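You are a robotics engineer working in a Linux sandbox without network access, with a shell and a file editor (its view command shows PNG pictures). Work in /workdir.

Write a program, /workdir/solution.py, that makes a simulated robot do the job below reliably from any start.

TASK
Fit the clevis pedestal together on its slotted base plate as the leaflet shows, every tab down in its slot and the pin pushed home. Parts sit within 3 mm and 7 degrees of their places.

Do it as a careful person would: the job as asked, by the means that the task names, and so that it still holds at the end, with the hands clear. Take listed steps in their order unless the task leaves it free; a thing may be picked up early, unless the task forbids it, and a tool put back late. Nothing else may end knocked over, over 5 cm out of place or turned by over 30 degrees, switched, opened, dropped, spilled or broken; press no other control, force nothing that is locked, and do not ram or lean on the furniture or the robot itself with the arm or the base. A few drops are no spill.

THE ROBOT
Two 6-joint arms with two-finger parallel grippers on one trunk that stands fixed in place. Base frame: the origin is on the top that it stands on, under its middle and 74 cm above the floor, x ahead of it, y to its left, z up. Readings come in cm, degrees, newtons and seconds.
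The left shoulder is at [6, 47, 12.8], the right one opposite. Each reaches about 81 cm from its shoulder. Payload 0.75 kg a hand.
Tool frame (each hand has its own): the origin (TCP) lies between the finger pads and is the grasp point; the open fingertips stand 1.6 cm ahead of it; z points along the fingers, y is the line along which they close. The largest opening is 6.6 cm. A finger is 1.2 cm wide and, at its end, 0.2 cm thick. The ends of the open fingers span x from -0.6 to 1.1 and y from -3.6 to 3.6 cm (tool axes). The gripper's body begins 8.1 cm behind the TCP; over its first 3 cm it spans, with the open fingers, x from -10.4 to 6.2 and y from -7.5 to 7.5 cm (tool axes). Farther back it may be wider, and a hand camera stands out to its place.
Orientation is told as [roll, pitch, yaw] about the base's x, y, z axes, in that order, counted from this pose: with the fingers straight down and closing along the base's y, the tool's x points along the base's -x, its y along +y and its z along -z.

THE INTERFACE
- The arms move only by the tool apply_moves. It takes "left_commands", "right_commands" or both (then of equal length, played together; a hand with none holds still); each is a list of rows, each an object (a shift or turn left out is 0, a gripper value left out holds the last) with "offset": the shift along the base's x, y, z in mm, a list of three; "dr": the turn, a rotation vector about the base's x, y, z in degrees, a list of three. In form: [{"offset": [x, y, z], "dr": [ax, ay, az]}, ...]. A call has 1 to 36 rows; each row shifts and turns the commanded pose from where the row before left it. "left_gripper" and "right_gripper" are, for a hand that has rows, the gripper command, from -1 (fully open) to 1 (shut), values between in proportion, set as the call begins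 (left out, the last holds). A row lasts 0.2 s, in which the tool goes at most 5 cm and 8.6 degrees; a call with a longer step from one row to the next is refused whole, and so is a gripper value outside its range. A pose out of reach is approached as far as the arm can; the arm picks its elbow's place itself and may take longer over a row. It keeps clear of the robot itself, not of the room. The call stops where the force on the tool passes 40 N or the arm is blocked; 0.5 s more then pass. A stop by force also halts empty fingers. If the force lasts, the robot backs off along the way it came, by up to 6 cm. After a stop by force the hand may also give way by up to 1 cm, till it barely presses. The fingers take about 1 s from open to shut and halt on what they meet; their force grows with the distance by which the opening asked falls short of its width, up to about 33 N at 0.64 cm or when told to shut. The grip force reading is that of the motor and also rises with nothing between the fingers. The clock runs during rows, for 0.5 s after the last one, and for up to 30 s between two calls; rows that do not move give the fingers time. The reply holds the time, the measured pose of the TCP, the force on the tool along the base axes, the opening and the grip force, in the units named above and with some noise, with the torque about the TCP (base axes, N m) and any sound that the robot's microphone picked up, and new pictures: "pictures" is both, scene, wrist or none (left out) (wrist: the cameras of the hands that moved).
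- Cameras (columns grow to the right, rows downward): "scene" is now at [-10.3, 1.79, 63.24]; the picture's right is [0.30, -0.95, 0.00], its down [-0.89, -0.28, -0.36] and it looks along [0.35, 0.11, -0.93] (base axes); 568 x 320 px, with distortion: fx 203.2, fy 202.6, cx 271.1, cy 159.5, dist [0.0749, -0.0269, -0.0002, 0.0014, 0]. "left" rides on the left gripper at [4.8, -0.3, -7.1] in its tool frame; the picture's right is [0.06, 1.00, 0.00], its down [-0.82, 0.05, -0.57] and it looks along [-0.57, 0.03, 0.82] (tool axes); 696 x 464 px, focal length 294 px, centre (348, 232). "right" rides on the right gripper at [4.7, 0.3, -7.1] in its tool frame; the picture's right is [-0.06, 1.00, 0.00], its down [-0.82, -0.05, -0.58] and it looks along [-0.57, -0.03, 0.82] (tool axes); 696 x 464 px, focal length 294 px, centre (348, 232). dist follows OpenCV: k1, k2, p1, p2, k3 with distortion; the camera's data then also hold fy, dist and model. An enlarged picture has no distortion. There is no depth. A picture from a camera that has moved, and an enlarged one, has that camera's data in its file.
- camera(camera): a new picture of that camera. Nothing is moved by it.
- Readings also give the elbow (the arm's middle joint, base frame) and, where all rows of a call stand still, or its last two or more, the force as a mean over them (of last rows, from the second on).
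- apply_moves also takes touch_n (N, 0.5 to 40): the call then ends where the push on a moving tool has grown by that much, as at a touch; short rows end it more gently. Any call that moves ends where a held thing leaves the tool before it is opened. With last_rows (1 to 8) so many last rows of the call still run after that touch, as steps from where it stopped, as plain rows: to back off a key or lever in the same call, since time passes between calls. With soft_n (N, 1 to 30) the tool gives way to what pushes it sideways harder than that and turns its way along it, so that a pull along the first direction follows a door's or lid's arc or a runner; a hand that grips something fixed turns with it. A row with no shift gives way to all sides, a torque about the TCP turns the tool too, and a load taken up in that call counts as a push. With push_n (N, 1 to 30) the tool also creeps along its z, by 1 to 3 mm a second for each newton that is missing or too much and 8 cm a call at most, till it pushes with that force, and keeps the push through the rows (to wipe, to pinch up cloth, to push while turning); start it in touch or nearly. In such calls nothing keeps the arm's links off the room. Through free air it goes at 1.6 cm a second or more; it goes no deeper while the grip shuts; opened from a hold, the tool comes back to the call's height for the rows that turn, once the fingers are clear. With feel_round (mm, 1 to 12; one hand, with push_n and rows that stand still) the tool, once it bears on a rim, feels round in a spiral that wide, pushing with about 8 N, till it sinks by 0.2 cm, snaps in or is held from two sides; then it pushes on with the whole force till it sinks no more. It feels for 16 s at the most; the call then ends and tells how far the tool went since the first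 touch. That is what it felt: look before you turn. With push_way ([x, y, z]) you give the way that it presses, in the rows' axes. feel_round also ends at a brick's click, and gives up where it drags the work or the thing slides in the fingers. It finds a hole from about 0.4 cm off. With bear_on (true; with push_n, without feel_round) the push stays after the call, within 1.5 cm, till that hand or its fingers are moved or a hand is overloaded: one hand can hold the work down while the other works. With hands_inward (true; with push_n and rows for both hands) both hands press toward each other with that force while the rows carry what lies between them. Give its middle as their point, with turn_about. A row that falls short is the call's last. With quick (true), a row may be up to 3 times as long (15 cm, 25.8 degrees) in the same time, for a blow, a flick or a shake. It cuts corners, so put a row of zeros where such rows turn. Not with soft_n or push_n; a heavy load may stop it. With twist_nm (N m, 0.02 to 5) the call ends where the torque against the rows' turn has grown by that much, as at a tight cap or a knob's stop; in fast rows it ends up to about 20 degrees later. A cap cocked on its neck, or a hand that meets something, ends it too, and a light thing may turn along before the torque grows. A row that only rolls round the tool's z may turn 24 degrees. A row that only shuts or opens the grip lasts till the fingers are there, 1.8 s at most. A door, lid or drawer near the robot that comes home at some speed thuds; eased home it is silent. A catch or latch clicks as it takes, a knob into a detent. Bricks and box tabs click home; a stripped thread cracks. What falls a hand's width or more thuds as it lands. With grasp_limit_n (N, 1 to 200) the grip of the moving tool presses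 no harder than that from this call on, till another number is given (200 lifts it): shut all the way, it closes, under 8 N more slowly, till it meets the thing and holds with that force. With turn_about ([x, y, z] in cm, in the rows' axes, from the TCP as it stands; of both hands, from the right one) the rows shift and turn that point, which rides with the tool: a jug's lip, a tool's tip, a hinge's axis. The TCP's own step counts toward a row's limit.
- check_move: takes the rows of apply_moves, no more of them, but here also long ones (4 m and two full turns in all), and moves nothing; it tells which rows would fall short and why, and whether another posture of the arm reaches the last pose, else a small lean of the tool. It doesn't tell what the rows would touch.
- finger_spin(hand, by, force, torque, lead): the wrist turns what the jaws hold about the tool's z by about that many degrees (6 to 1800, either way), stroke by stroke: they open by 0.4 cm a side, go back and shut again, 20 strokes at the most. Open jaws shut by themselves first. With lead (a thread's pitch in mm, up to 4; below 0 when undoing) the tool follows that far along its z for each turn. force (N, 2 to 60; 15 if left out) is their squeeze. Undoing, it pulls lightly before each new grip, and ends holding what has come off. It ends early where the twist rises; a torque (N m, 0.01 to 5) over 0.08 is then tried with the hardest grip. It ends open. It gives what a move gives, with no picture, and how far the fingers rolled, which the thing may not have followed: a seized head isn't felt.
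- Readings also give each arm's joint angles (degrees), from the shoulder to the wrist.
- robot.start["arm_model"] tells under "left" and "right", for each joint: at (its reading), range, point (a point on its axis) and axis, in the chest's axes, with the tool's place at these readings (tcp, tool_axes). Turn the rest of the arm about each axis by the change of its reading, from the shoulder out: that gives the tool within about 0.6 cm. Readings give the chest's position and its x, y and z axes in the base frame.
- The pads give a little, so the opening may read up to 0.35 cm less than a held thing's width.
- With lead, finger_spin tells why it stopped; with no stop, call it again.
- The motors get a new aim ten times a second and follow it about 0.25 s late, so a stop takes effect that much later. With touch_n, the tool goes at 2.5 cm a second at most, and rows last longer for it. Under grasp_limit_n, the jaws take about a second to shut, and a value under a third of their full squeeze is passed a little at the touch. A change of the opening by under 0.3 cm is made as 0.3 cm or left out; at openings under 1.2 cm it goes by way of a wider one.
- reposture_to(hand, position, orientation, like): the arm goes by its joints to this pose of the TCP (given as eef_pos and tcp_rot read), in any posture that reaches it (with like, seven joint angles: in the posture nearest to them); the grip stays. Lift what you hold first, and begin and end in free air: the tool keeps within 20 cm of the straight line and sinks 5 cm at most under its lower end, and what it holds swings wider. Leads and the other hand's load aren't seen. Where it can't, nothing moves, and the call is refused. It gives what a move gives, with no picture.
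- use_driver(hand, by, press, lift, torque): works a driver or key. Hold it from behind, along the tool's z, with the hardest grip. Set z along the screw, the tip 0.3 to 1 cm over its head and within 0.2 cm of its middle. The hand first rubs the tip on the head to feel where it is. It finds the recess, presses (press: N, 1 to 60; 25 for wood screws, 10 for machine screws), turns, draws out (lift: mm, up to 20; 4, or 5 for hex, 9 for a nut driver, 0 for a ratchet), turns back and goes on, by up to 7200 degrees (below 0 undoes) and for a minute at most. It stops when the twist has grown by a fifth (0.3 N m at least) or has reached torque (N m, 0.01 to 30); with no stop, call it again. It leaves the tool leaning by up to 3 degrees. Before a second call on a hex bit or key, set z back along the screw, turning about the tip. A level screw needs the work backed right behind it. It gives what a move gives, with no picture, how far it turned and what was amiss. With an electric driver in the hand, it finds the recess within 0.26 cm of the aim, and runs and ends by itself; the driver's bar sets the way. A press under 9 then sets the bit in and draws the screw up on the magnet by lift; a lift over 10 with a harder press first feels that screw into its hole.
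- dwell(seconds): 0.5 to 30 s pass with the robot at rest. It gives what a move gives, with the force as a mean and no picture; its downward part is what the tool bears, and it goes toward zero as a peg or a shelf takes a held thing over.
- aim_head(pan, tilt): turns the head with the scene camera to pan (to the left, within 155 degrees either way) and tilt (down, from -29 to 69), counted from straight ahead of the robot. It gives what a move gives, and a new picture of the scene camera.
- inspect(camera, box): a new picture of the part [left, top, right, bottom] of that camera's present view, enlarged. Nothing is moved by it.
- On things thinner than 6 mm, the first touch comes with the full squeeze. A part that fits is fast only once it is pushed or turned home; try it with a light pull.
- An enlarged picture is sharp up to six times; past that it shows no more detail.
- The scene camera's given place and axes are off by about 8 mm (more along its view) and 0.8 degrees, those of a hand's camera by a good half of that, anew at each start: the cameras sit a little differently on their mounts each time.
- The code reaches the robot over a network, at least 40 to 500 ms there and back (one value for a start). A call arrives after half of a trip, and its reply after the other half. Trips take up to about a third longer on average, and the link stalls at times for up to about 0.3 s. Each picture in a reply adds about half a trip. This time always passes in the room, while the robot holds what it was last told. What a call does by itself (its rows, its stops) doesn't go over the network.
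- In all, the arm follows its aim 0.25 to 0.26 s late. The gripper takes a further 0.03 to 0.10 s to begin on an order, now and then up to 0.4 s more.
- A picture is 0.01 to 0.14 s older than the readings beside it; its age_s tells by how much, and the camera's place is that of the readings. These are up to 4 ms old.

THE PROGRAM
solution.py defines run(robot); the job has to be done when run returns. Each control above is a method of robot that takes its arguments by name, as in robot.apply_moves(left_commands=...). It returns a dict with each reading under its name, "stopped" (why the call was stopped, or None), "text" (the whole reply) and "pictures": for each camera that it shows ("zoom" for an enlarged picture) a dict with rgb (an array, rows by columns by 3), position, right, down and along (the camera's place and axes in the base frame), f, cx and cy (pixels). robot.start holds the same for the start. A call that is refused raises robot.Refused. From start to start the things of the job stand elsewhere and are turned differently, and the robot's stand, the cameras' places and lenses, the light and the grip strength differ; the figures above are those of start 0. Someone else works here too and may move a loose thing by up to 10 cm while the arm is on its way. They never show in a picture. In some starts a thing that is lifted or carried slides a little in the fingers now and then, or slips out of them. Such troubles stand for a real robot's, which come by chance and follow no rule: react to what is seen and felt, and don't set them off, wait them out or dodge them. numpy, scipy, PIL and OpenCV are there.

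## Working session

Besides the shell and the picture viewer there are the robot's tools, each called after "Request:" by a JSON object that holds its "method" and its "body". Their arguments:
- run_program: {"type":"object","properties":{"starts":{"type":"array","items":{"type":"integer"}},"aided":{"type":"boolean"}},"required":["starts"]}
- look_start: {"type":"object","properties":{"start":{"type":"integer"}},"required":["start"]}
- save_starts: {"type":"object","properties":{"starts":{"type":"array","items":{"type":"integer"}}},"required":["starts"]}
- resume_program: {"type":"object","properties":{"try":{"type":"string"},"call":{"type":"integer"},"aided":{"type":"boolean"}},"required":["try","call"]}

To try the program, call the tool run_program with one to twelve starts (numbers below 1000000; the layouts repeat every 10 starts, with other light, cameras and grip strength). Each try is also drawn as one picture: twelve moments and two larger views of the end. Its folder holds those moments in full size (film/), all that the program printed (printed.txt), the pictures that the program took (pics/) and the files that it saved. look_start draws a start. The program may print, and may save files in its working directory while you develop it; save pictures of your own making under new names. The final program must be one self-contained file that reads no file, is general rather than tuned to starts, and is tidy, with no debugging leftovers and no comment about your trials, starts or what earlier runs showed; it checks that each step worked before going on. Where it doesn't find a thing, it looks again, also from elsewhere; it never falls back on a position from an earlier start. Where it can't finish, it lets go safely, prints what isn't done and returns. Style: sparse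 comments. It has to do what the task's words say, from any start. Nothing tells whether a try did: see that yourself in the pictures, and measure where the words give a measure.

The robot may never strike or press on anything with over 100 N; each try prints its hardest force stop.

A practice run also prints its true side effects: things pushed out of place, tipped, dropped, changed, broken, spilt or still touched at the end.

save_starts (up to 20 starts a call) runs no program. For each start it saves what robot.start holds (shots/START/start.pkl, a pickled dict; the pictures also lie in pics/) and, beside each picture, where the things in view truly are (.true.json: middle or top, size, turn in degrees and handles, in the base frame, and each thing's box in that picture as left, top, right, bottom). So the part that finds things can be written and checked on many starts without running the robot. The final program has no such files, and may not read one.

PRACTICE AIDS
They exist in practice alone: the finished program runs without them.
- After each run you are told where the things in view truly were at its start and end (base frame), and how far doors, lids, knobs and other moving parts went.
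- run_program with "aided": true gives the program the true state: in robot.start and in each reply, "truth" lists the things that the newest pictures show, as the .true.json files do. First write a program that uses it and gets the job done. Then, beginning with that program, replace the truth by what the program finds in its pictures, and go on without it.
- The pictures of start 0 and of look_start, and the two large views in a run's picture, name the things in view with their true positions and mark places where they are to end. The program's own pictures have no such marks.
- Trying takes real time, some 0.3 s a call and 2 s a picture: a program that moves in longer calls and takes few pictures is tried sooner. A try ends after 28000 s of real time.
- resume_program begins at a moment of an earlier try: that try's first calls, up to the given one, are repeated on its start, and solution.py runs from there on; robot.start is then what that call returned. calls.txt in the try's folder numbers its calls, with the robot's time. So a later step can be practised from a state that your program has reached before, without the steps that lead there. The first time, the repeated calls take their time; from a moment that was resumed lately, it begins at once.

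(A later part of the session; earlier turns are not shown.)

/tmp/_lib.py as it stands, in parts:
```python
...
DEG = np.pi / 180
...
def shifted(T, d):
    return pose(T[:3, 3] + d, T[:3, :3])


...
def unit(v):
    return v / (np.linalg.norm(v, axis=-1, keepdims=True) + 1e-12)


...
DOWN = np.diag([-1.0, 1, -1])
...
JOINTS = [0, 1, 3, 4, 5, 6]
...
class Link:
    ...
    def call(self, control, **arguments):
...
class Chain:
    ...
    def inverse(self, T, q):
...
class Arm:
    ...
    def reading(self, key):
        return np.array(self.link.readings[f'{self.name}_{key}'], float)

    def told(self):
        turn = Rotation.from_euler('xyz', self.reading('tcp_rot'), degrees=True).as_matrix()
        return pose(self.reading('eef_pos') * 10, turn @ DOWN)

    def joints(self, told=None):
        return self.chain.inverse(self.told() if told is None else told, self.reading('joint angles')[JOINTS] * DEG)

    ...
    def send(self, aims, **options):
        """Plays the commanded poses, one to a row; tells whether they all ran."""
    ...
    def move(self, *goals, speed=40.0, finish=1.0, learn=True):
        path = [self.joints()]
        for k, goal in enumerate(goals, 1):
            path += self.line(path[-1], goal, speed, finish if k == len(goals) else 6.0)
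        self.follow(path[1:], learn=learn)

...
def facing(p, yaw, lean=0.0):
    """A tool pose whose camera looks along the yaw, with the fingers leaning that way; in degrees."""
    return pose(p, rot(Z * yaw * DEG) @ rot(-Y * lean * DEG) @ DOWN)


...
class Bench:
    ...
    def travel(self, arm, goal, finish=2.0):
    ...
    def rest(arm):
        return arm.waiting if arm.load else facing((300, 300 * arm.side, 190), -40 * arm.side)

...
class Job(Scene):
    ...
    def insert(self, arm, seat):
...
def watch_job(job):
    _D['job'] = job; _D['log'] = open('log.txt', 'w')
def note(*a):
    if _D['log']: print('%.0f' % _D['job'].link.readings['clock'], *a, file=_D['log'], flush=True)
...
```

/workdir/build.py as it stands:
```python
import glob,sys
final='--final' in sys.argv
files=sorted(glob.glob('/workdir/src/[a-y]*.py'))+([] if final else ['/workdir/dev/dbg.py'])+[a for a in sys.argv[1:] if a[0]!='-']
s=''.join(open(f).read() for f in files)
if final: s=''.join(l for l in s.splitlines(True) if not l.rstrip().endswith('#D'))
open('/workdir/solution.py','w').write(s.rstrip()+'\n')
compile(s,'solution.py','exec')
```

Request:
{"method": "run_program", "body": {"starts": [22], "aided": true}}

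```text
start 22: the program ran to its end; ended at 80 s after 38 calls; force stops 0; side effects: none; picture: runs/025_start22/film.png
truly, at the start (base frame, cm): slotted base plate middle [14.3, -4.5, 0.3], turned 88.0 degrees; long web middle [14.0, -18.0, 3.7], turned -180.0 degrees; end gusset middle [6.0, 17.7, 3.1], turned 180.0 degrees; clevis lug middle [6.0, 26.8, 3.2], turned -180.0 degrees; long web middle [14.0, -22.5, 3.7], turned -180.0 degrees; end gusset middle [6.0, 22.2, 3.1], turned 180.0 degrees; clevis lug middle [6.0, 31.3, 3.2], turned -180.0 degrees; cross web middle [14.0, -27.0, 3.4], turned -180.0 degrees; cross web middle [14.0, -31.5, 3.4], turned -180.0 degrees; cross web middle [14.0, -36.0, 3.4], turned -180.0 degrees; threaded boss middle [19.2, 8.7, 1.0], turned 89.0 degrees; threaded boss middle [26.5, 10.7, 1.0], turned 106.0 degrees; threaded boss middle [31.9, 19.2, 1.0], turned 102.0 degrees; threaded boss middle [25.5, 25.7, 1.0], turned 127.0 degrees; top plate middle [13.2, 22.1, 2.1], turned 89.0 degrees; clevis pin middle [15.0, 34.0, 2.2], turned 90.0 degrees
truly, at the end (base frame, cm): slotted base plate middle [7.2, -2.2, 0.3], turned 88.0 degrees; long web middle [14.0, -18.0, 3.7], turned -180.0 degrees; end gusset middle [6.0, 17.7, 3.1], turned 180.0 degrees; clevis lug middle [6.0, 26.8, 3.2], turned -180.0 degrees; long web middle [14.0, -22.5, 3.7], turned -180.0 degrees; end gusset middle [6.0, 22.2, 3.1], turned 180.0 degrees; clevis lug middle [6.0, 31.3, 3.2], turned -180.0 degrees; cross web middle [14.0, -27.0, 3.4], turned -180.0 degrees; cross web middle [14.0, -31.5, 3.4], turned -180.0 degrees; cross web middle [14.0, -36.0, 3.4], turned -180.0 degrees; threaded boss middle [26.5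, 10.7, 1.0], turned 106.0 degrees; threaded boss middle [31.9, 19.2, 1.0], turned 102.0 degrees; top plate middle [13.2, 22.1, 2.1], turned 89.0 degrees; leaflet middle [-20.9, -2.8, 13.3], turned 98.0 degrees
```

```bash
cd /workdir && cat runs/025_start22/log.txt
```

```text
8 drift [ 1. -1. -1.] cmd-meas [-0.14 -1.41  0.25] short [-0.07 -0.01  0.29] rd [-0.07  0.11 -0.08] lag [-0.84 -0.91  0.31  0.71  0.5   0.12] err [-1.5 -1.5 -0.5]
8 stretch 0.9665652037590143
13 drift [-1.  1. -1.] cmd-meas [-2.73  1.21 -1.19] short [-1.18  1.62 -1.38] rd [-0.05  0.07 -0.03] lag [-1.62 -0.91 -0.75  0.96  0.5   0.15] err [-0.2  0.5 -3.7]
15 drift [-1.  1. -1.] cmd-meas [-2.43  0.05 -0.4 ] short [0.16 0.46 0.5 ] rd [-0.07 -0.02  0.04] lag [-1.52 -0.54 -0.36  0.94  0.58  0.13] err [-0.5 -3.5  4.5]
17 drift [ 1.  1. -1.] cmd-meas [-0.7  -1.1   0.39] short [-0.12 -1.13  0.88] rd [-0.04  0.11 -0.01] lag [-1.58 -1.14  0.13  0.89  0.45  0.09] err [ 0.6  1.1 -7.2]
19 drift [-1. -1.  1.] cmd-meas [-2.1  -1.16 -0.16] short [ 0.36  0.43 -0.39] rd [ 0.04  0.1  -0.  ] lag [-1.43 -0.93 -0.06  0.79  0.27 -0.09] err [ 1.8 -0.4  6. ]
20 drift [ 1.  1. -1.] cmd-meas [-0.34 -0.57  0.1 ] short [0.3  0.09 0.07] rd [-0.03  0.18 -0.06] lag [-1.31 -0.9  -0.03  0.86  0.29 -0.1 ] err [-2.5 -1.   3.6]
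22 drift [ 1.  1. -1.] cmd-meas [-0.94 -0.   -0.27] short [-0.5   0.6  -0.34] rd [-0.13  0.15 -0.01] lag [-1.49 -0.67 -0.16  0.79  0.38 -0.05] err [-1.4 -0.5 -1.9]
24 drift [-1.  1. -1.] cmd-meas [-1.76 -1.24  0.33] short [ 0.52 -0.95  0.43] rd [-0.02  0.07 -0.02] lag [-1.27 -1.04  0.01  0.66  0.28 -0.1 ] err [1.3 1.4 0.2]
25 drift [ 1. -1.  1.] cmd-meas [-0.62 -0.71 -0.3 ] short [-0.01  0.61 -0.21] rd [-0.16  0.21 -0.13] lag [-1.28 -0.77 -0.08  0.66  0.11 -0.16] err [ 0.1 -1.4  3.2]
29 drift [-1.  1.  1.] cmd-meas [-1.54 -0.33 -0.07] short [0.4  0.33 0.17] rd [-0.   -0.06  0.  ] lag [-0.99 -0.53  0.04  0.65  0.12 -0.15] err [ 1.8 -1.5  5. ]
29 stretch 0.913629104478179
33 drift [ 1.  1. -1.] cmd-meas [-0.6   0.12 -0.25] short [-0.26  0.53 -0.45] rd [-0.04  0.07 -0.01] lag [-1.18 -0.13 -0.29  0.63  0.13 -0.13] err [-3.3 -0.6  0.2]
35 drift [-1.  1. -1.] cmd-meas [-1.86 -0.2  -0.18] short [-0.05 -0.21 -0.02] rd [-0.04  0.08  0.  ] lag [-1.21 -0.29 -0.3   0.64  0.13 -0.13] err [-1.1  0.9 -1.6]
36 drift [ 1.  1. -1.] cmd-meas [-0.57 -0.39 -0.34] short [ 0.   -0.23 -0.16] rd [-0.01 -0.01  0.04] lag [-1.21 -0.41 -0.39  0.64  0.12 -0.12] err [-0.7  1.5 -1.3]
37 drift [ 1.  1. -1.] cmd-meas [-0.55 -0.51 -0.22] short [ 0.02 -0.22  0.05] rd [-0.07  0.06 -0.03] lag [-1.21 -0.51 -0.36  0.65  0.1  -0.12] err [-0.4  0.7 -1. ]
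39 drift [ 1. -1. -1.] cmd-meas [-0.54 -0.73 -0.28] short [ 0.02 -0.12 -0.03] rd [-0.02  0.05  0.05] lag [-1.2  -0.56 -0.38  0.65  0.15 -0.12] err [ 0.1  0.6 -0.5]
40 drift [ 1. -1. -1.] cmd-meas [-0.81 -0.24 -0.69] short [-0.26  0.47 -0.43] rd [-0.03  0.14 -0.03] lag [-1.3  -0.4  -0.55  0.62  0.05 -0.08] err [ 0.5 -0.2 -0.1]
41 drift [-1.  1. -1.] cmd-meas [-2.17  0.09 -0.39] short [-0.25  0.44  0.08] rd [-0.05  0.13 -0.01] lag [-1.41 -0.22 -0.52  0.69  0.15 -0.09] err [-0.3 -1.9 -0. ]
42 drift [-1.  1. -1.] cmd-meas [-2.3  -0.03 -0.19] short [-0.2   0.04  0.24] rd [-0.03  0.05 -0.03] lag [-1.48 -0.2  -0.42  0.73  0.16 -0.11] err [ 0.3 -0.8 -1.6]
46 drift [-1.  1.  1.] cmd-meas [-1.49 -0.18 -0.22] short [ 0.72 -0.13  0.31] rd [-0.08  0.09 -0.06] lag [-0.95 -0.3  -0.21  0.71  0.15 -0.07] err [-0.3 -0.4  5. ]
46 stretch 0.977815660578226
50 drift [-1.  1. -1.] cmd-meas [-2.42  0.68 -0.96] short [-0.75  0.83 -0.82] rd [-0.14  0.15 -0.12] lag [-1.54  0.34 -0.8   0.72  0.17  0.  ] err [ 1.1  1.1 -3.6]
52 drift [-1.  1. -1.] cmd-meas [-2.08 -0.44 -0.2 ] short [ 0.18 -0.95  0.6 ] rd [ 0.02 -0.03  0.07] lag [-1.4  -0.4  -0.37  0.72  0.14 -0.05] err [ 0.9  0.8 -3.2]
54 drift [ 1. -1. -1.] cmd-meas [-1.16  0.22 -0.72] short [-0.47  0.75 -0.41] rd [ 0.05 -0.06  0.11] lag [-1.64 -0.01 -0.58  0.55 -0.12 -0.02] err [ 0.3 -0.5 -0.9]
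55 drift [-1.  1. -1.] cmd-meas [-2.8   0.92 -0.83] short [-0.61  1.05 -0.27] rd [-0.03  0.07 -0.03] lag [-1.9   0.44 -0.7   0.68  0.1   0.  ] err [-0.  -1.8 -0.6]
57 drift [-1.  1. -1.] cmd-meas [-2.45  0.13 -0.42] short [ 0.13 -0.41  0.28] rd [-0.08  0.08  0.03] lag [-1.84  0.27 -0.58  0.66  0.05 -0.02] err [-0.6  0.2 -0.8]
58 drift [ 1. -1.  1.] cmd-meas [-0.98 -0.27 -0.47] short [ 0.2  -0.49  0.12] rd [-0.2   0.32 -0.16] lag [-1.76  0.05 -0.52  0.71  0.17  0.03] err [ 0.5  1.  -0.6]
59 drift [ 1.   -1.   -0.02] cmd-meas [-0.92 -0.62  0.04] short [ 0.12 -0.5   0.56] rd [ 0.04 -0.14  0.12] lag [-1.71 -0.14 -0.52  0.73  0.25  0.03] err [ 0.4 -0.4 -1.3]
60 drift [ 1. -1.  1.] cmd-meas [-0.98 -0.58 -0.25] short [ 0.   -0.19  0.23] rd [-0.07  0.01 -0.06] lag [-1.71 -0.21 -0.41  0.73  0.27  0.08] err [-0.6 -0.2 -1. ]
64 drift [-1.  1.  1.] cmd-meas [-1.4  -0.26 -0.06] short [ 1.04 -0.32  0.28] rd [-0.06  0.    0.11] lag [-0.96 -0.44 -0.21  0.69  0.26  0.09] err [-1.6  0.3  6.4]
64 stretch 0.9665652037590143
68 drift [-1.  1. -1.] cmd-meas [-1.49  0.11 -0.31] short [ 0.16  0.29 -0.01] rd [-0.21  0.34 -0.26] lag [-0.84 -0.22 -0.22  0.68  0.27  0.09] err [ 1.1 -1.   3.3]
70 drift [ 1.  1. -1.] cmd-meas [-0.32 -1.52  0.7 ] short [-0.16 -1.57  1.01] rd [ 0.02 -0.05  0.04] lag [-0.95 -0.22  0.54  0.65  0.27  0.01] err [  0.3   2.2 -10.1]
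72 drift [-1. -1.  1.] cmd-meas [-1.82 -1.13  0.41] short [-0.23 -0.65 -0.14] rd [-0.05  0.09 -0.03] lag [-1.06 -0.66  0.46  0.71  0.4  -0.04] err [-0.5  3.  -6. ]
74 drift [-1. -1. -1.] cmd-meas [-2.02 -0.61  0.07] short [-0.25  0.46 -0.43] rd [-0.08  0.13 -0.14] lag [-1.16 -0.45  0.29  0.76  0.35  0.06] err [-0.7  0.1 -0.2]
75 drift [-1.  1. -1.] cmd-meas [-2.1  -0.06 -0.26] short [-0.19  0.05 -0.48] rd [-0.12  0.13 -0.01] lag [-1.23 -0.43  0.1   0.78  0.36  0.13] err [-0.5  1.7 -1.9]
77 drift [-1.  1. -1.] cmd-meas [-1.89 -1.02  0.37] short [ 0.12 -0.96  0.4 ] rd [-0.12  0.29 -0.18] lag [-1.18 -0.8   0.26  0.77  0.19  0.09] err [-0.3  1.9 -4. ]
78 drift [ 1. -1.  1.] cmd-meas [-0.39 -1.24  0.08] short [ 0.02 -0.26 -0.27] rd [ 0.08 -0.14  0.18] lag [-1.17 -0.91  0.14  0.77  0.25  0.02] err [-0.3  1.8 -1.3]
80 drift [ 1. -1. -1.] cmd-meas [-0.97 -0.32 -0.08] short [-0.57  0.84 -0.21] rd [-0.12  0.23 -0.13] lag [-1.39 -0.59  0.06  0.68  0.12  0.06] err [ 0.3 -1.6 -1.3]
```

```bash
cd /workdir && cat > dev/x_far.py <<'EOF'
def run(robot):
    job = Job(robot); watch_job(job)
    arm = job.arms[0]
    job.travel(arm, job.rest(arm))
    def show(tag):
        q = arm.reading('joint angles')[JOINTS] * DEG; qa = arm.chain.inverse(arm.aim, q); I = [0, 1, 2, 4]
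        note(tag, 'cmd', qa[I] / DEG, 'meas', q[I] / DEG, 'cmd-meas', (qa - q)[I] / DEG, arm.told()[:3, 3])
    for y0, d, n, z in ((-120, -0.25 * Y, 22, 0), (-120, -1.5 * Y, 6, 0), (-120, -0.25 * Y, 16, 3), (-125, -0.5 * Z, 22, 0), (0, -0.25 * Y, 22, 0)):
        arm.move(facing((95, y0 + 40, 130), -108, 7), learn=False)
        T = facing((95, y0, 77), -108, 7)
        arm.move(shifted(T, -unit(d) * 15), T, speed=8, finish=1, learn=False); show('--')
        for k in range(n):
            arm.send([shifted(arm.aim, d)] * (1 + z)); show(k)
EOF
python build.py dev/x_far.py
```

```text
(no output)
```

Request:
{"method": "run_program", "body": {"starts": [22], "aided": true}}

```text
start 22: the program ran to its end; ended at 129 s after 100 calls; force stops 0; side effects: none; picture: runs/026_start22/film.png
truly, at the start (base frame, cm): slotted base plate middle [14.3, -4.5, 0.3], turned 88.0 degrees; long web middle [14.0, -18.0, 3.7], turned -180.0 degrees; end gusset middle [6.0, 17.7, 3.1], turned 180.0 degrees; clevis lug middle [6.0, 26.8, 3.2], turned -180.0 degrees; long web middle [14.0, -22.5, 3.7], turned -180.0 degrees; end gusset middle [6.0, 22.2, 3.1], turned 180.0 degrees; clevis lug middle [6.0, 31.3, 3.2], turned -180.0 degrees; cross web middle [14.0, -27.0, 3.4], turned -180.0 degrees; cross web middle [14.0, -31.5, 3.4], turned -180.0 degrees; cross web middle [14.0, -36.0, 3.4], turned -180.0 degrees; threaded boss middle [19.2, 8.7, 1.0], turned 89.0 degrees; threaded boss middle [26.5, 10.7, 1.0], turned 106.0 degrees; threaded boss middle [31.9, 19.2, 1.0], turned 102.0 degrees; threaded boss middle [25.5, 25.7, 1.0], turned 127.0 degrees; top plate middle [13.2, 22.1, 2.1], turned 89.0 degrees; clevis pin middle [15.0, 34.0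, 2.2], turned 90.0 degrees
truly, at the end (base frame, cm): slotted base plate middle [14.3, -4.5, 0.3], turned 88.0 degrees; long web middle [14.0, -18.0, 3.7], turned -180.0 degrees; end gusset middle [6.0, 17.7, 3.1], turned 180.0 degrees; clevis lug middle [6.0, 26.8, 3.2], turned -180.0 degrees; long web middle [14.0, -22.5, 3.7], turned -180.0 degrees; end gusset middle [6.0, 22.2, 3.1], turned 180.0 degrees; clevis lug middle [6.0, 31.3, 3.2], turned -180.0 degrees; cross web middle [14.0, -27.0, 3.4], turned -180.0 degrees; cross web middle [14.0, -31.5, 3.4], turned -180.0 degrees; cross web middle [14.0, -36.0, 3.4], turned -180.0 degrees; threaded boss middle [26.5, 10.7, 1.0], turned 106.0 degrees; threaded boss middle [31.9, 19.2, 1.0], turned 102.0 degrees; top plate middle [13.2, 22.1, 2.1], turned 89.0 degrees; clevis pin middle [15.0, 34.0, 2.2], turned 90.0 degrees; leaflet middle [-20.9, -2.8, 13.3], turned 98.0 degrees
```

```bash
cd /workdir && sed -E 's/^[0-9]+ //; s/cmd \[[^]]*\] //' runs/026_start22/log.txt
```

```text
-- meas [85.9 50.5 39.5 83.8] cmd-meas [ 0.33 -0.5  -1.21  0.13] [  92.7 -119.9   74. ]
0 meas [85.9 50.6 39.4 83.9] cmd-meas [ 0.33 -0.5  -1.3   0.12] [  92.7 -120.    74.2]
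1 meas [85.9 50.6 39.4 83.9] cmd-meas [ 0.33 -0.4  -1.5   0.22] [  92.6 -120.1   74.2]
2 meas [85.9 50.8 39.1 84.1] cmd-meas [ 0.33 -0.49 -1.4   0.11] [  92.9 -120.4   73.9]
3 meas [86.  50.9 38.9 84.1] cmd-meas [ 0.23 -0.49 -1.4   0.2 ] [  92.4 -120.7   74.2]
4 meas [86.  51.4 37.9 84.6] cmd-meas [ 0.23 -0.88 -0.6  -0.2 ] [  92.4 -122.    73.9]
5 meas [86.  51.4 37.6 84.9] cmd-meas [ 0.24 -0.78 -0.5  -0.41] [  92.2 -122.1   75.1]
6 meas [86.  51.5 37.6 84.9] cmd-meas [ 0.24 -0.77 -0.71 -0.31] [  92.2 -122.2   75.1]
7 meas [86.  51.5 37.5 84.9] cmd-meas [ 0.24 -0.66 -0.81 -0.21] [  92.1 -122.3   75.2]
8 meas [86.  51.5 37.5 84.9] cmd-meas [ 0.24 -0.55 -1.02 -0.11] [  92.  -122.3   75.2]
9 meas [86.  51.5 37.5 84.9] cmd-meas [ 0.24 -0.44 -1.23 -0.01] [  92.  -122.4   75.2]
10 meas [86.  51.5 37.4 84.9] cmd-meas [ 0.24 -0.33 -1.34  0.08] [  91.9 -122.5   75.2]
11 meas [86.1 51.6 37.4 84.9] cmd-meas [ 0.15 -0.32 -1.55  0.19] [  91.9 -122.5   74.6]
12 meas [86.1 51.6 37.4 84.9] cmd-meas [ 0.15 -0.21 -1.77  0.29] [  91.8 -122.6   74.6]
13 meas [86.1 51.7 37.2 85. ] cmd-meas [ 0.15 -0.19 -1.78  0.29] [  91.7 -122.7   75. ]
14 meas [86.1 51.8 37.1 85. ] cmd-meas [ 0.15 -0.18 -1.9   0.39] [  91.8 -123.    74.3]
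15 meas [86.1 51.8 37.1 85. ] cmd-meas [ 0.15 -0.06 -2.12  0.5 ] [  91.8 -123.1   74.3]
16 meas [86.1 51.8 36.9 85.1] cmd-meas [ 0.15  0.05 -2.14  0.5 ] [  91.7 -123.4   74.8]
17 meas [86.1 51.9 36.8 85.2] cmd-meas [ 0.16  0.07 -2.27  0.51] [  91.8 -123.1   74.9]
18 meas [86.1 52.  36.6 85.4] cmd-meas [ 0.16  0.09 -2.29  0.42] [  91.7 -123.2   75.2]
19 meas [86.1 52.5 35.6 85.8] cmd-meas [ 0.16 -0.29 -1.52  0.13] [  91.7 -124.6   75.2]
20 meas [86.1 52.7 35.3 85.9] cmd-meas [ 0.16 -0.37 -1.45  0.14] [  91.7 -125.4   74.5]
21 meas [86.1 53.  34.6 86.2] cmd-meas [ 0.16 -0.55 -0.99 -0.05] [  91.7 -126.    74.6]
-- meas [86.  50.3 40.  83.6] cmd-meas [ 0.23 -0.3  -1.71  0.33] [  92.9 -119.5   74.1]
0 meas [86.  50.7 39.2 83.9] cmd-meas [ 0.24 -0.08 -2.1   0.59] [  92.9 -120.7   73.9]
1 meas [86.  51.4 38.1 84.4] cmd-meas [ 0.25 -0.12 -2.25  0.69] [  93.  -122.    73.1]
2 meas [86.  51.8 37.  85. ] cmd-meas [ 0.26  0.17 -2.47  0.71] [  92.9 -123.5   74.1]
3 meas [86.  52.6 35.8 85.5] cmd-meas [ 0.27  0.1  -2.66  0.88] [  92.8 -124.7   73.3]
4 meas [86.1 53.7 33.5 86.7] cmd-meas [ 0.17 -0.23 -1.85  0.39] [  92.7 -127.1   74.5]
5 meas [86.1 54.4 32.3 87.2] cmd-meas [ 0.18 -0.1  -2.25  0.66] [  92.8 -128.5   73.2]
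-- meas [86.  49.9 40.5 83.4] cmd-meas [ 0.23  0.1  -2.21  0.53] [  92.1 -118.5   74.8]
0 meas [86.  50.3 39.7 83.8] cmd-meas [ 0.23 -0.2  -1.6   0.22] [  92.3 -119.5   75.2]
1 meas [86.  50.4 39.7 83.8] cmd-meas [ 0.23 -0.2  -1.8   0.32] [  92.2 -119.7   74.9]
2 meas [86.  50.4 39.6 83.8] cmd-meas [ 0.23 -0.09 -1.9   0.41] [  92.1 -119.8   74.9]
3 meas [86.  50.4 39.6 83.8] cmd-meas [ 0.23  0.01 -2.1   0.5 ] [  92.  -119.9   74.9]
4 meas [86.1 50.4 39.6 83.8] cmd-meas [ 0.13  0.12 -2.3   0.6 ] [  91.9 -120.    74.8]
5 meas [86.1 50.5 39.4 83.9] cmd-meas [ 0.14  0.12 -2.3   0.59] [  91.7 -120.1   74.9]
6 meas [86.1 50.5 39.3 83.9] cmd-meas [ 0.14  0.23 -2.41  0.69] [  91.7 -120.3   75. ]
7 meas [86.1 50.6 39.3 83.9] cmd-meas [ 0.14  0.24 -2.61  0.79] [  91.6 -120.4   75. ]
8 meas [86.1 51.  38.6 84.2] cmd-meas [ 0.14 -0.05 -2.12  0.59] [  91.6 -121.5   74. ]
9 meas [86.1 51.1 38.5 84.2] cmd-meas [ 0.14 -0.04 -2.23  0.69] [  91.6 -121.7   74. ]
10 meas [86.1 51.1 38.4 84.3] cmd-meas [ 0.14  0.07 -2.34  0.68] [  91.6 -121.8   74. ]
11 meas [86.1 51.2 38.4 84.3] cmd-meas [ 0.15  0.08 -2.55  0.79] [  91.5 -121.9   74. ]
12 meas [86.1 51.2 38.3 84.3] cmd-meas [ 0.15  0.19 -2.67  0.89] [  91.5 -122.    73.8]
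13 meas [86.1 51.3 38.1 84.5] cmd-meas [ 0.15  0.21 -2.68  0.79] [  91.5 -122.1   73.7]
14 meas [86.1 51.3 38.1 84.5] cmd-meas [ 0.15  0.32 -2.9   0.89] [  91.4 -122.2   73.8]
15 meas [86.1 51.4 37.8 84.8] cmd-meas [ 0.15  0.34 -2.82  0.7 ] [  91.2 -122.1   75. ]
-- meas [85.9 51.3 36.  85.8] cmd-meas [ 0.36 -0.59 -0.7  -0.24] [  92.8 -124.5   85.7]
0 meas [85.9 51.3 36.  85.8] cmd-meas [ 0.36 -0.61 -0.57 -0.35] [  92.7 -124.5   85.4]
1 meas [85.9 51.3 36.7 85.3] cmd-meas [ 0.36 -0.63 -1.15  0.04] [  92.5 -123.6   81.9]
2 meas [85.9 51.3 36.8 85.3] cmd-meas [ 0.36 -0.64 -1.12 -0.07] [  92.4 -123.6   81.7]
3 meas [86.  51.3 36.7 85.4] cmd-meas [ 0.26 -0.65 -0.9  -0.28] [  92.4 -123.6   81.6]
4 meas [86.  51.3 37.  85. ] cmd-meas [ 0.26 -0.67 -1.08  0.02] [  91.8 -123.9   80. ]
5 meas [86.  51.3 37.1 85. ] cmd-meas [ 0.26 -0.68 -1.06 -0.09] [  91.8 -123.9   79.8]
6 meas [86.  51.3 37.2 84.9] cmd-meas [ 0.26 -0.69 -1.04 -0.1 ] [  91.5 -123.8   79.5]
7 meas [86.1 51.3 37.5 84.5] cmd-meas [ 0.16 -0.71 -1.22  0.19] [  91.6 -124.    77.8]
8 meas [86.1 51.3 37.5 84.5] cmd-meas [ 0.16 -0.72 -1.1   0.09] [  91.5 -123.9   77.6]
9 meas [86.1 51.3 37.5 84.5] cmd-meas [ 0.16 -0.73 -0.99 -0.02] [  91.5 -123.8   77.5]
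10 meas [86.1 51.3 37.8 84.3] cmd-meas [ 0.16 -0.74 -1.17  0.08] [  91.2 -123.8   76.2]
11 meas [86.1 51.3 37.8 84.3] cmd-meas [ 0.16 -0.75 -1.05 -0.03] [  91.2 -123.7   76.1]
12 meas [86.1 51.3 38.  84.2] cmd-meas [ 0.16 -0.76 -1.14 -0.03] [  91.1 -123.5   75. ]
13 meas [86.1 51.3 38.  84.2] cmd-meas [ 0.16 -0.77 -1.03 -0.14] [  91.  -123.6   75. ]
14 meas [86.1 51.2 39.2 83.3] cmd-meas [ 0.16 -0.68 -2.11  0.66] [  90.8 -122.5   69. ]
15 meas [86.1 51.2 39.8 82.7] cmd-meas [ 0.16 -0.69 -2.6   1.16] [  90.6 -122.4   65.8]
16 meas [86.1 51.2 39.8 82.7] cmd-meas [ 0.16 -0.7  -2.49  1.05] [  90.5 -122.3   65.9]
17 meas [86.1 51.2 39.8 82.7] cmd-meas [ 0.16 -0.7  -2.38  0.95] [  90.5 -122.3   66. ]
18 meas [86.1 51.2 39.9 82.6] cmd-meas [ 0.16 -0.71 -2.37  0.95] [  90.5 -122.7   66.2]
19 meas [86.1 51.1 40.3 82.2] cmd-meas [ 0.16 -0.62 -2.66  1.25] [  90.5 -122.2   64. ]
20 meas [86.1 51.1 40.3 82.2] cmd-meas [ 0.16 -0.63 -2.55  1.15] [  90.5 -122.2   64.1]
21 meas [86.1 51.1 40.7 81.9] cmd-meas [ 0.16 -0.63 -2.84  1.35] [  90.4 -121.8   62.1]
-- meas [84.8 22.4 88.6 62.8] cmd-meas [ 0.28 -0.28 -1.2  -0.02] [93.3  0.1 77.1]
0 meas [84.8 22.5 88.5 62.9] cmd-meas [ 0.29 -0.34 -1.17 -0.09] [93.3 -0.2 76.6]
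1 meas [84.8 22.5 88.4 62.9] cmd-meas [ 0.29 -0.29 -1.14 -0.07] [93.1 -0.9 77.3]
2 meas [84.8 22.5 88.4 62.9] cmd-meas [ 0.29 -0.25 -1.22 -0.04] [93.1 -1.  77.3]
3 meas [84.8 22.5 88.3 62.9] cmd-meas [ 0.29 -0.2  -1.19 -0.01] [93.1 -1.1 77.3]
4 meas [84.8 22.5 88.3 63. ] cmd-meas [ 0.3  -0.16 -1.26 -0.09] [93.1 -1.  77.3]
5 meas [84.8 22.5 88.3 63. ] cmd-meas [ 0.3  -0.11 -1.33 -0.06] [93.  -1.1 77.4]
6 meas [84.9 22.6 88.3 63. ] cmd-meas [ 0.2  -0.17 -1.41 -0.03] [93.  -1.2 77.4]
7 meas [84.9 22.6 88.3 63. ] cmd-meas [ 0.21 -0.12 -1.48 -0.  ] [93.  -1.3 77.4]
8 meas [84.9 22.6 88.3 63. ] cmd-meas [ 0.21 -0.07 -1.55  0.02] [92.9 -1.2 77.4]
9 meas [84.9 22.6 88.2 63. ] cmd-meas [ 0.21 -0.03 -1.52  0.05] [92.9 -1.3 77.5]
10 meas [84.9 22.7 88.2 63. ] cmd-meas [ 0.21 -0.08 -1.6   0.08] [93.  -1.4 76.7]
11 meas [84.9 22.7 88.1 63. ] cmd-meas [ 0.22 -0.04 -1.57  0.1 ] [93.  -1.6 76.8]
12 meas [84.9 22.7 88.1 63. ] cmd-meas [ 0.22  0.01 -1.64  0.13] [93.  -1.7 76.8]
13 meas [84.9 22.7 88.1 63. ] cmd-meas [ 0.22  0.05 -1.72  0.16] [93.  -1.8 76.9]
14 meas [84.9 22.8 87.9 63.1] cmd-meas [ 0.22 -0.   -1.59  0.09] [93.  -2.3 77.1]
15 meas [84.9 22.8 87.8 63.2] cmd-meas [ 0.23  0.04 -1.56  0.01] [93.  -2.7 77.5]
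16 meas [84.9 22.8 87.8 63.2] cmd-meas [ 0.23  0.09 -1.64  0.04] [93.  -2.8 77.5]
17 meas [84.9 22.8 87.7 63.2] cmd-meas [ 0.23  0.14 -1.61  0.07] [92.9 -2.9 77.6]
18 meas [84.9 22.9 87.6 63.4] cmd-meas [ 0.24  0.08 -1.58 -0.1 ] [92.9 -3.3 77.8]
19 meas [84.9 23.  87.5 63.4] cmd-meas [ 0.24  0.03 -1.56 -0.08] [92.8 -3.1 77.1]
20 meas [84.9 23.  87.5 63.4] cmd-meas [ 0.24  0.07 -1.63 -0.05] [92.8 -3.2 77.1]
21 meas [84.9 23.1 87.5 63.4] cmd-meas [ 0.24  0.02 -1.7  -0.02] [92.8 -3.4 77.2]
```

```bash
cd /workdir && cat > dev/x_far.py <<'EOF'
def run(robot):
    job = Job(robot); watch_job(job)
    arm = job.arms[0]
    job.travel(arm, job.rest(arm))
    def show(tag):
        q = arm.reading('joint angles')[JOINTS] * DEG; qa = arm.chain.inverse(arm.aim, q); I = [0, 1, 2, 3, 4, 5]
        note(tag, (qa - q)[I] / DEG, q[[1,2,4]] / DEG, arm.told()[:3, 3])
    def repo(T):
        q = arm.chain.inverse(T, arm.joints()); arm.aim = T
        like = np.insert(q / DEG, 2, 0)
        robot_rot = Rotation.from_matrix(T[:3, :3] @ DOWN).as_euler('xyz', degrees=True)
        job.link.call('reposture_to', hand='left', position=(T[:3, 3] / 10).tolist(), orientation=robot_rot.tolist(), like=like.tolist())
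    def begin(y0, d):
        arm.move(facing((95, y0 + 40, 130), -108, 7), learn=False)
        T = facing((95, y0, 77), -108, 7)
        arm.move(shifted(T, -unit(d) * 15), T, speed=8, finish=1, learn=False); show('--')
    for k in range(3): begin(-120, -Y)
    for k in range(8): arm.send([arm.aim]); show('zero')
    job.link.call('dwell', seconds=5); show('dwell')
    for k in range(8): arm.send([shifted(arm.aim, X * 1.0)]); show('tang')
    for k in range(10): repo(shifted(arm.aim, -0.25 * Y)); show('repo y')
    for k in range(3): arm.send([arm.aim]); show('zero')
    for k in range(10): repo(shifted(arm.aim, -1 * Z)); show('repo z')
    for k in range(10): arm.send([shifted(arm.aim, -1 * Z)]); show('z')
EOF
python build.py dev/x_far.py
```

```text
(no output)
```

Request:
{"method": "run_program", "body": {"starts": [22], "aided": true}}

```text
start 22: the program ran to its end; ended at 76 s after 58 calls; force stops 0; side effects: none; picture: runs/027_start22/film.png
truly, at the start (base frame, cm): slotted base plate middle [14.3, -4.5, 0.3], turned 88.0 degrees; long web middle [14.0, -18.0, 3.7], turned -180.0 degrees; end gusset middle [6.0, 17.7, 3.1], turned 180.0 degrees; clevis lug middle [6.0, 26.8, 3.2], turned -180.0 degrees; long web middle [14.0, -22.5, 3.7], turned -180.0 degrees; end gusset middle [6.0, 22.2, 3.1], turned 180.0 degrees; clevis lug middle [6.0, 31.3, 3.2], turned -180.0 degrees; cross web middle [14.0, -27.0, 3.4], turned -180.0 degrees; cross web middle [14.0, -31.5, 3.4], turned -180.0 degrees; cross web middle [14.0, -36.0, 3.4], turned -180.0 degrees; threaded boss middle [19.2, 8.7, 1.0], turned 89.0 degrees; threaded boss middle [26.5, 10.7, 1.0], turned 106.0 degrees; threaded boss middle [31.9, 19.2, 1.0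], turned 102.0 degrees; threaded boss middle [25.5, 25.7, 1.0], turned 127.0 degrees; top plate middle [13.2, 22.1, 2.1], turned 89.0 degrees; clevis pin middle [15.0, 34.0, 2.2], turned 90.0 degrees
truly, at the end (base frame, cm): slotted base plate middle [14.3, -4.5, 0.3], turned 88.0 degrees; long web middle [14.0, -18.0, 3.7], turned -180.0 degrees; end gusset middle [6.0, 17.7, 3.1], turned 180.0 degrees; clevis lug middle [6.0, 26.8, 3.2], turned -180.0 degrees; long web middle [14.0, -22.5, 3.7], turned -180.0 degrees; end gusset middle [6.0, 22.2, 3.1], turned 180.0 degrees; clevis lug middle [6.0, 31.3, 3.2], turned -180.0 degrees; cross web middle [14.0, -27.0, 3.4], turned -180.0 degrees; cross web middle [14.0, -31.5, 3.4], turned -180.0 degrees; cross web middle [14.0, -36.0, 3.4], turned -180.0 degrees; threaded boss middle [26.5, 10.7, 1.0], turned 106.0 degrees; threaded boss middle [31.9, 19.2, 1.0], turned 102.0 degrees; top plate middle [13.2, 22.1, 2.1], turned 89.0 degrees; leaflet middle [-20.9, -2.8, 13.3], turned 98.0 degrees
```

```bash
cd /workdir && cat runs/027_start22/log.txt
```

```text
13 -- [ 0.27 -0.44 -1.29  0.02 -0.03  0.24] [50.6 39.5 84. ] [  94.3 -119.3   73.3]
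20 -- [ 0.17 -0.44 -1.19 -0.18  0.07  0.34] [50.6 39.4 83.9] [  92.9 -120.    73.8]
26 -- [ 0.07 -0.44 -1.19 -0.08  0.07  0.44] [50.6 39.4 83.9] [  92.5 -120.    73.9]
27 zero [ 0.07 -0.44 -1.19 -0.08  0.07  0.44] [50.6 39.4 83.9] [  92.4 -120.2   73.9]
28 zero [ 0.07 -0.44 -1.09 -0.08  0.07  0.44] [50.6 39.3 83.9] [  92.4 -120.3   74. ]
29 zero [ 0.07 -0.54 -1.09 -0.08  0.07  0.34] [50.7 39.3 83.9] [  92.4 -120.3   74. ]
30 zero [ 0.07 -0.54 -1.09 -0.08  0.07  0.34] [50.7 39.3 83.9] [  92.4 -120.4   74. ]
31 zero [ 0.07 -0.54 -1.09  0.02  0.07  0.34] [50.7 39.3 83.9] [  92.3 -120.5   74. ]
32 zero [ 0.07 -0.54 -0.99  0.02  0.07  0.34] [50.7 39.2 83.9] [  92.3 -120.5   74. ]
32 zero [ 0.07 -0.54 -0.99  0.02  0.07  0.34] [50.7 39.2 83.9] [  92.5 -120.5   74.1]
33 zero [ 0.07 -0.54 -0.99  0.02  0.07  0.34] [50.7 39.2 83.9] [  92.5 -120.6   74. ]
39 dwell [ 0.07 -0.64 -0.89  0.02  0.07  0.34] [50.8 39.1 83.9] [  92.3 -120.8   73.9]
40 tang [-0.03 -0.61 -0.95  0.03  0.1   0.24] [50.8 39.1 83.9] [  92.3 -120.8   73.8]
41 tang [-0.13 -0.58 -1.    0.05  0.13  0.14] [50.8 39.1 83.9] [  92.3 -120.8   73.7]
42 tang [-0.23 -0.55 -1.06  0.06  0.16  0.04] [50.8 39.1 83.9] [  92.3 -120.9   73.6]
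43 tang [-0.33 -0.52 -1.12  0.07  0.19 -0.06] [50.8 39.1 83.9] [  92.3 -120.9   73.3]
44 tang [-0.44 -0.49 -1.18  0.09  0.23 -0.16] [50.8 39.1 83.9] [  92.4 -120.9   73.2]
44 tang [-0.44 -0.46 -1.24  0.1   0.26 -0.26] [50.8 39.1 83.9] [  93.6 -121.    73.2]
45 tang [-0.34 -0.42 -1.31  0.11  0.3  -0.26] [50.8 39.1 83.9] [  95.5 -120.8   73.2]
46 tang [-0.34 -0.49 -1.27  0.13  0.13 -0.26] [50.9 39.  84.1] [  96.1 -120.3   73.4]
47 repo y [-0.23 -0.48 -1.27  0.13  0.12 -0.15] [51.  38.8 84.2] [  96.8 -120.6   73.6]
48 repo y [-0.23 -0.68 -0.97  0.12  0.02 -0.15] [51.3 38.3 84.4] [  96.9 -121.3   73.3]
49 repo y [-0.23 -0.57 -1.07  0.12  0.12 -0.14] [51.3 38.2 84.4] [  97.  -121.4   73.3]
50 repo y [-0.23 -0.47 -1.28  0.12  0.21 -0.13] [51.3 38.2 84.4] [  97.  -121.5   73.4]
51 repo y [-0.23 -0.36 -1.48  0.12  0.31 -0.13] [51.3 38.2 84.4] [  97.1 -121.5   73.4]
52 repo y [-0.22 -0.55 -1.09  0.12  0.01 -0.12] [51.6 37.6 84.8] [  97.5 -122.1   73.6]
53 repo y [-0.22 -0.44 -1.2   0.12  0.11 -0.11] [51.6 37.5 84.8] [  97.6 -122.2   73.6]
54 repo y [-0.22 -0.33 -1.41  0.12  0.21 -0.11] [51.6 37.5 84.8] [  97.7 -122.2   73.6]
54 repo y [-0.22 -0.62 -0.92  0.12 -0.09 -0.1 ] [52.  36.8 85.2] [  97.6 -122.8   73.9]
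55 repo y [-0.22 -0.5  -1.13  0.12  0.01 -0.09] [52.  36.8 85.2] [  97.6 -122.9   73.9]
56 zero [-0.22 -0.5  -1.13  0.12  0.01 -0.09] [52.  36.8 85.2] [  97.7 -123.    73.9]
57 zero [-0.22 -0.5  -1.03  0.12  0.01 -0.09] [52.  36.7 85.2] [  97.7 -123.    73.9]
58 zero [-0.22 -0.5  -1.03  0.12  0.01 -0.09] [52.  36.7 85.2] [  97.8 -123.1   73.9]
59 repo z [-0.22 -0.53 -0.8   0.12 -0.2  -0.1 ] [52.  36.7 85.2] [  97.8 -123.1   73.9]
60 repo z [-0.22 -0.55 -0.57  0.12 -0.21 -0.11] [52.  36.7 85. ] [  97.9 -123.7   73.7]
61 repo z [-0.22 -0.76 -0.35  0.12 -0.42 -0.12] [52.2 36.7 85. ] [  97.9 -123.7   72.8]
62 repo z [-0.22 -0.78 -0.13  0.12 -0.42 -0.13] [52.2 36.7 84.8] [  98.3 -124.6   72.7]
62 repo z [-0.22 -0.79  0.09  0.12 -0.33 -0.14] [52.2 36.7 84.5] [  98.1 -125.6   72.5]
63 repo z [-0.12 -0.81  0.11  0.12 -0.23 -0.15] [52.2 36.9 84.2] [  98.1 -125.5   71.4]
64 repo z [-0.12 -0.82  0.02  0.13 -0.23 -0.16] [52.2 37.2 84. ] [  98.3 -125.7   70.1]
65 repo z [-0.12 -0.83  0.23  0.13 -0.33 -0.17] [52.2 37.2 83.9] [  98.3 -125.7   69.6]
66 repo z [-0.12 -0.84  0.04  0.13 -0.33 -0.08] [52.2 37.6 83.7] [  98.2 -125.    67.9]
67 repo z [-0.12 -0.84 -0.26  0.13 -0.23 -0.09] [52.2 38.1 83.4] [  98.4 -124.6   65.2]
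68 z [-0.12 -0.85 -0.06  0.13 -0.42 -0.1 ] [52.2 38.1 83.4] [  98.5 -124.5   65. ]
69 z [-0.12 -0.85  0.14  0.13 -0.42 -0.11] [52.2 38.1 83.2] [  98.5 -125.1   64.8]
70 z [-0.12 -0.85 -0.37  0.13 -0.01 -0.12] [52.2 38.8 82.6] [  98.3 -124.6   61. ]
71 z [-0.12 -0.85 -0.57  0.13  0.1  -0.13] [52.2 39.2 82.3] [  98.6 -124.1   59.2]
72 z [-0.12 -0.85 -0.68  0.13  0.11 -0.14] [52.2 39.5 82.1] [  98.6 -124.2   57.8]
73 z [-0.12 -0.85 -0.5   0.14 -0.08 -0.15] [52.2 39.5 82.1] [  98.6 -124.2   57.6]
74 z [-0.12 -0.85 -0.31  0.14 -0.27 -0.16] [52.2 39.5 82.1] [  98.6 -124.3   57.5]
74 z [-0.12 -0.94 -0.03  0.14 -0.45 -0.16] [52.3 39.4 82.1] [  98.5 -124.1   56.9]
75 z [-0.12 -0.94 -0.15  0.14 -0.24 -0.17] [52.3 39.7 81.7] [  98.7 -124.5   55.9]
76 z [-0.12 -0.93  0.03  0.14 -0.42 -0.18] [52.3 39.7 81.7] [  98.7 -124.4   55.7]
```

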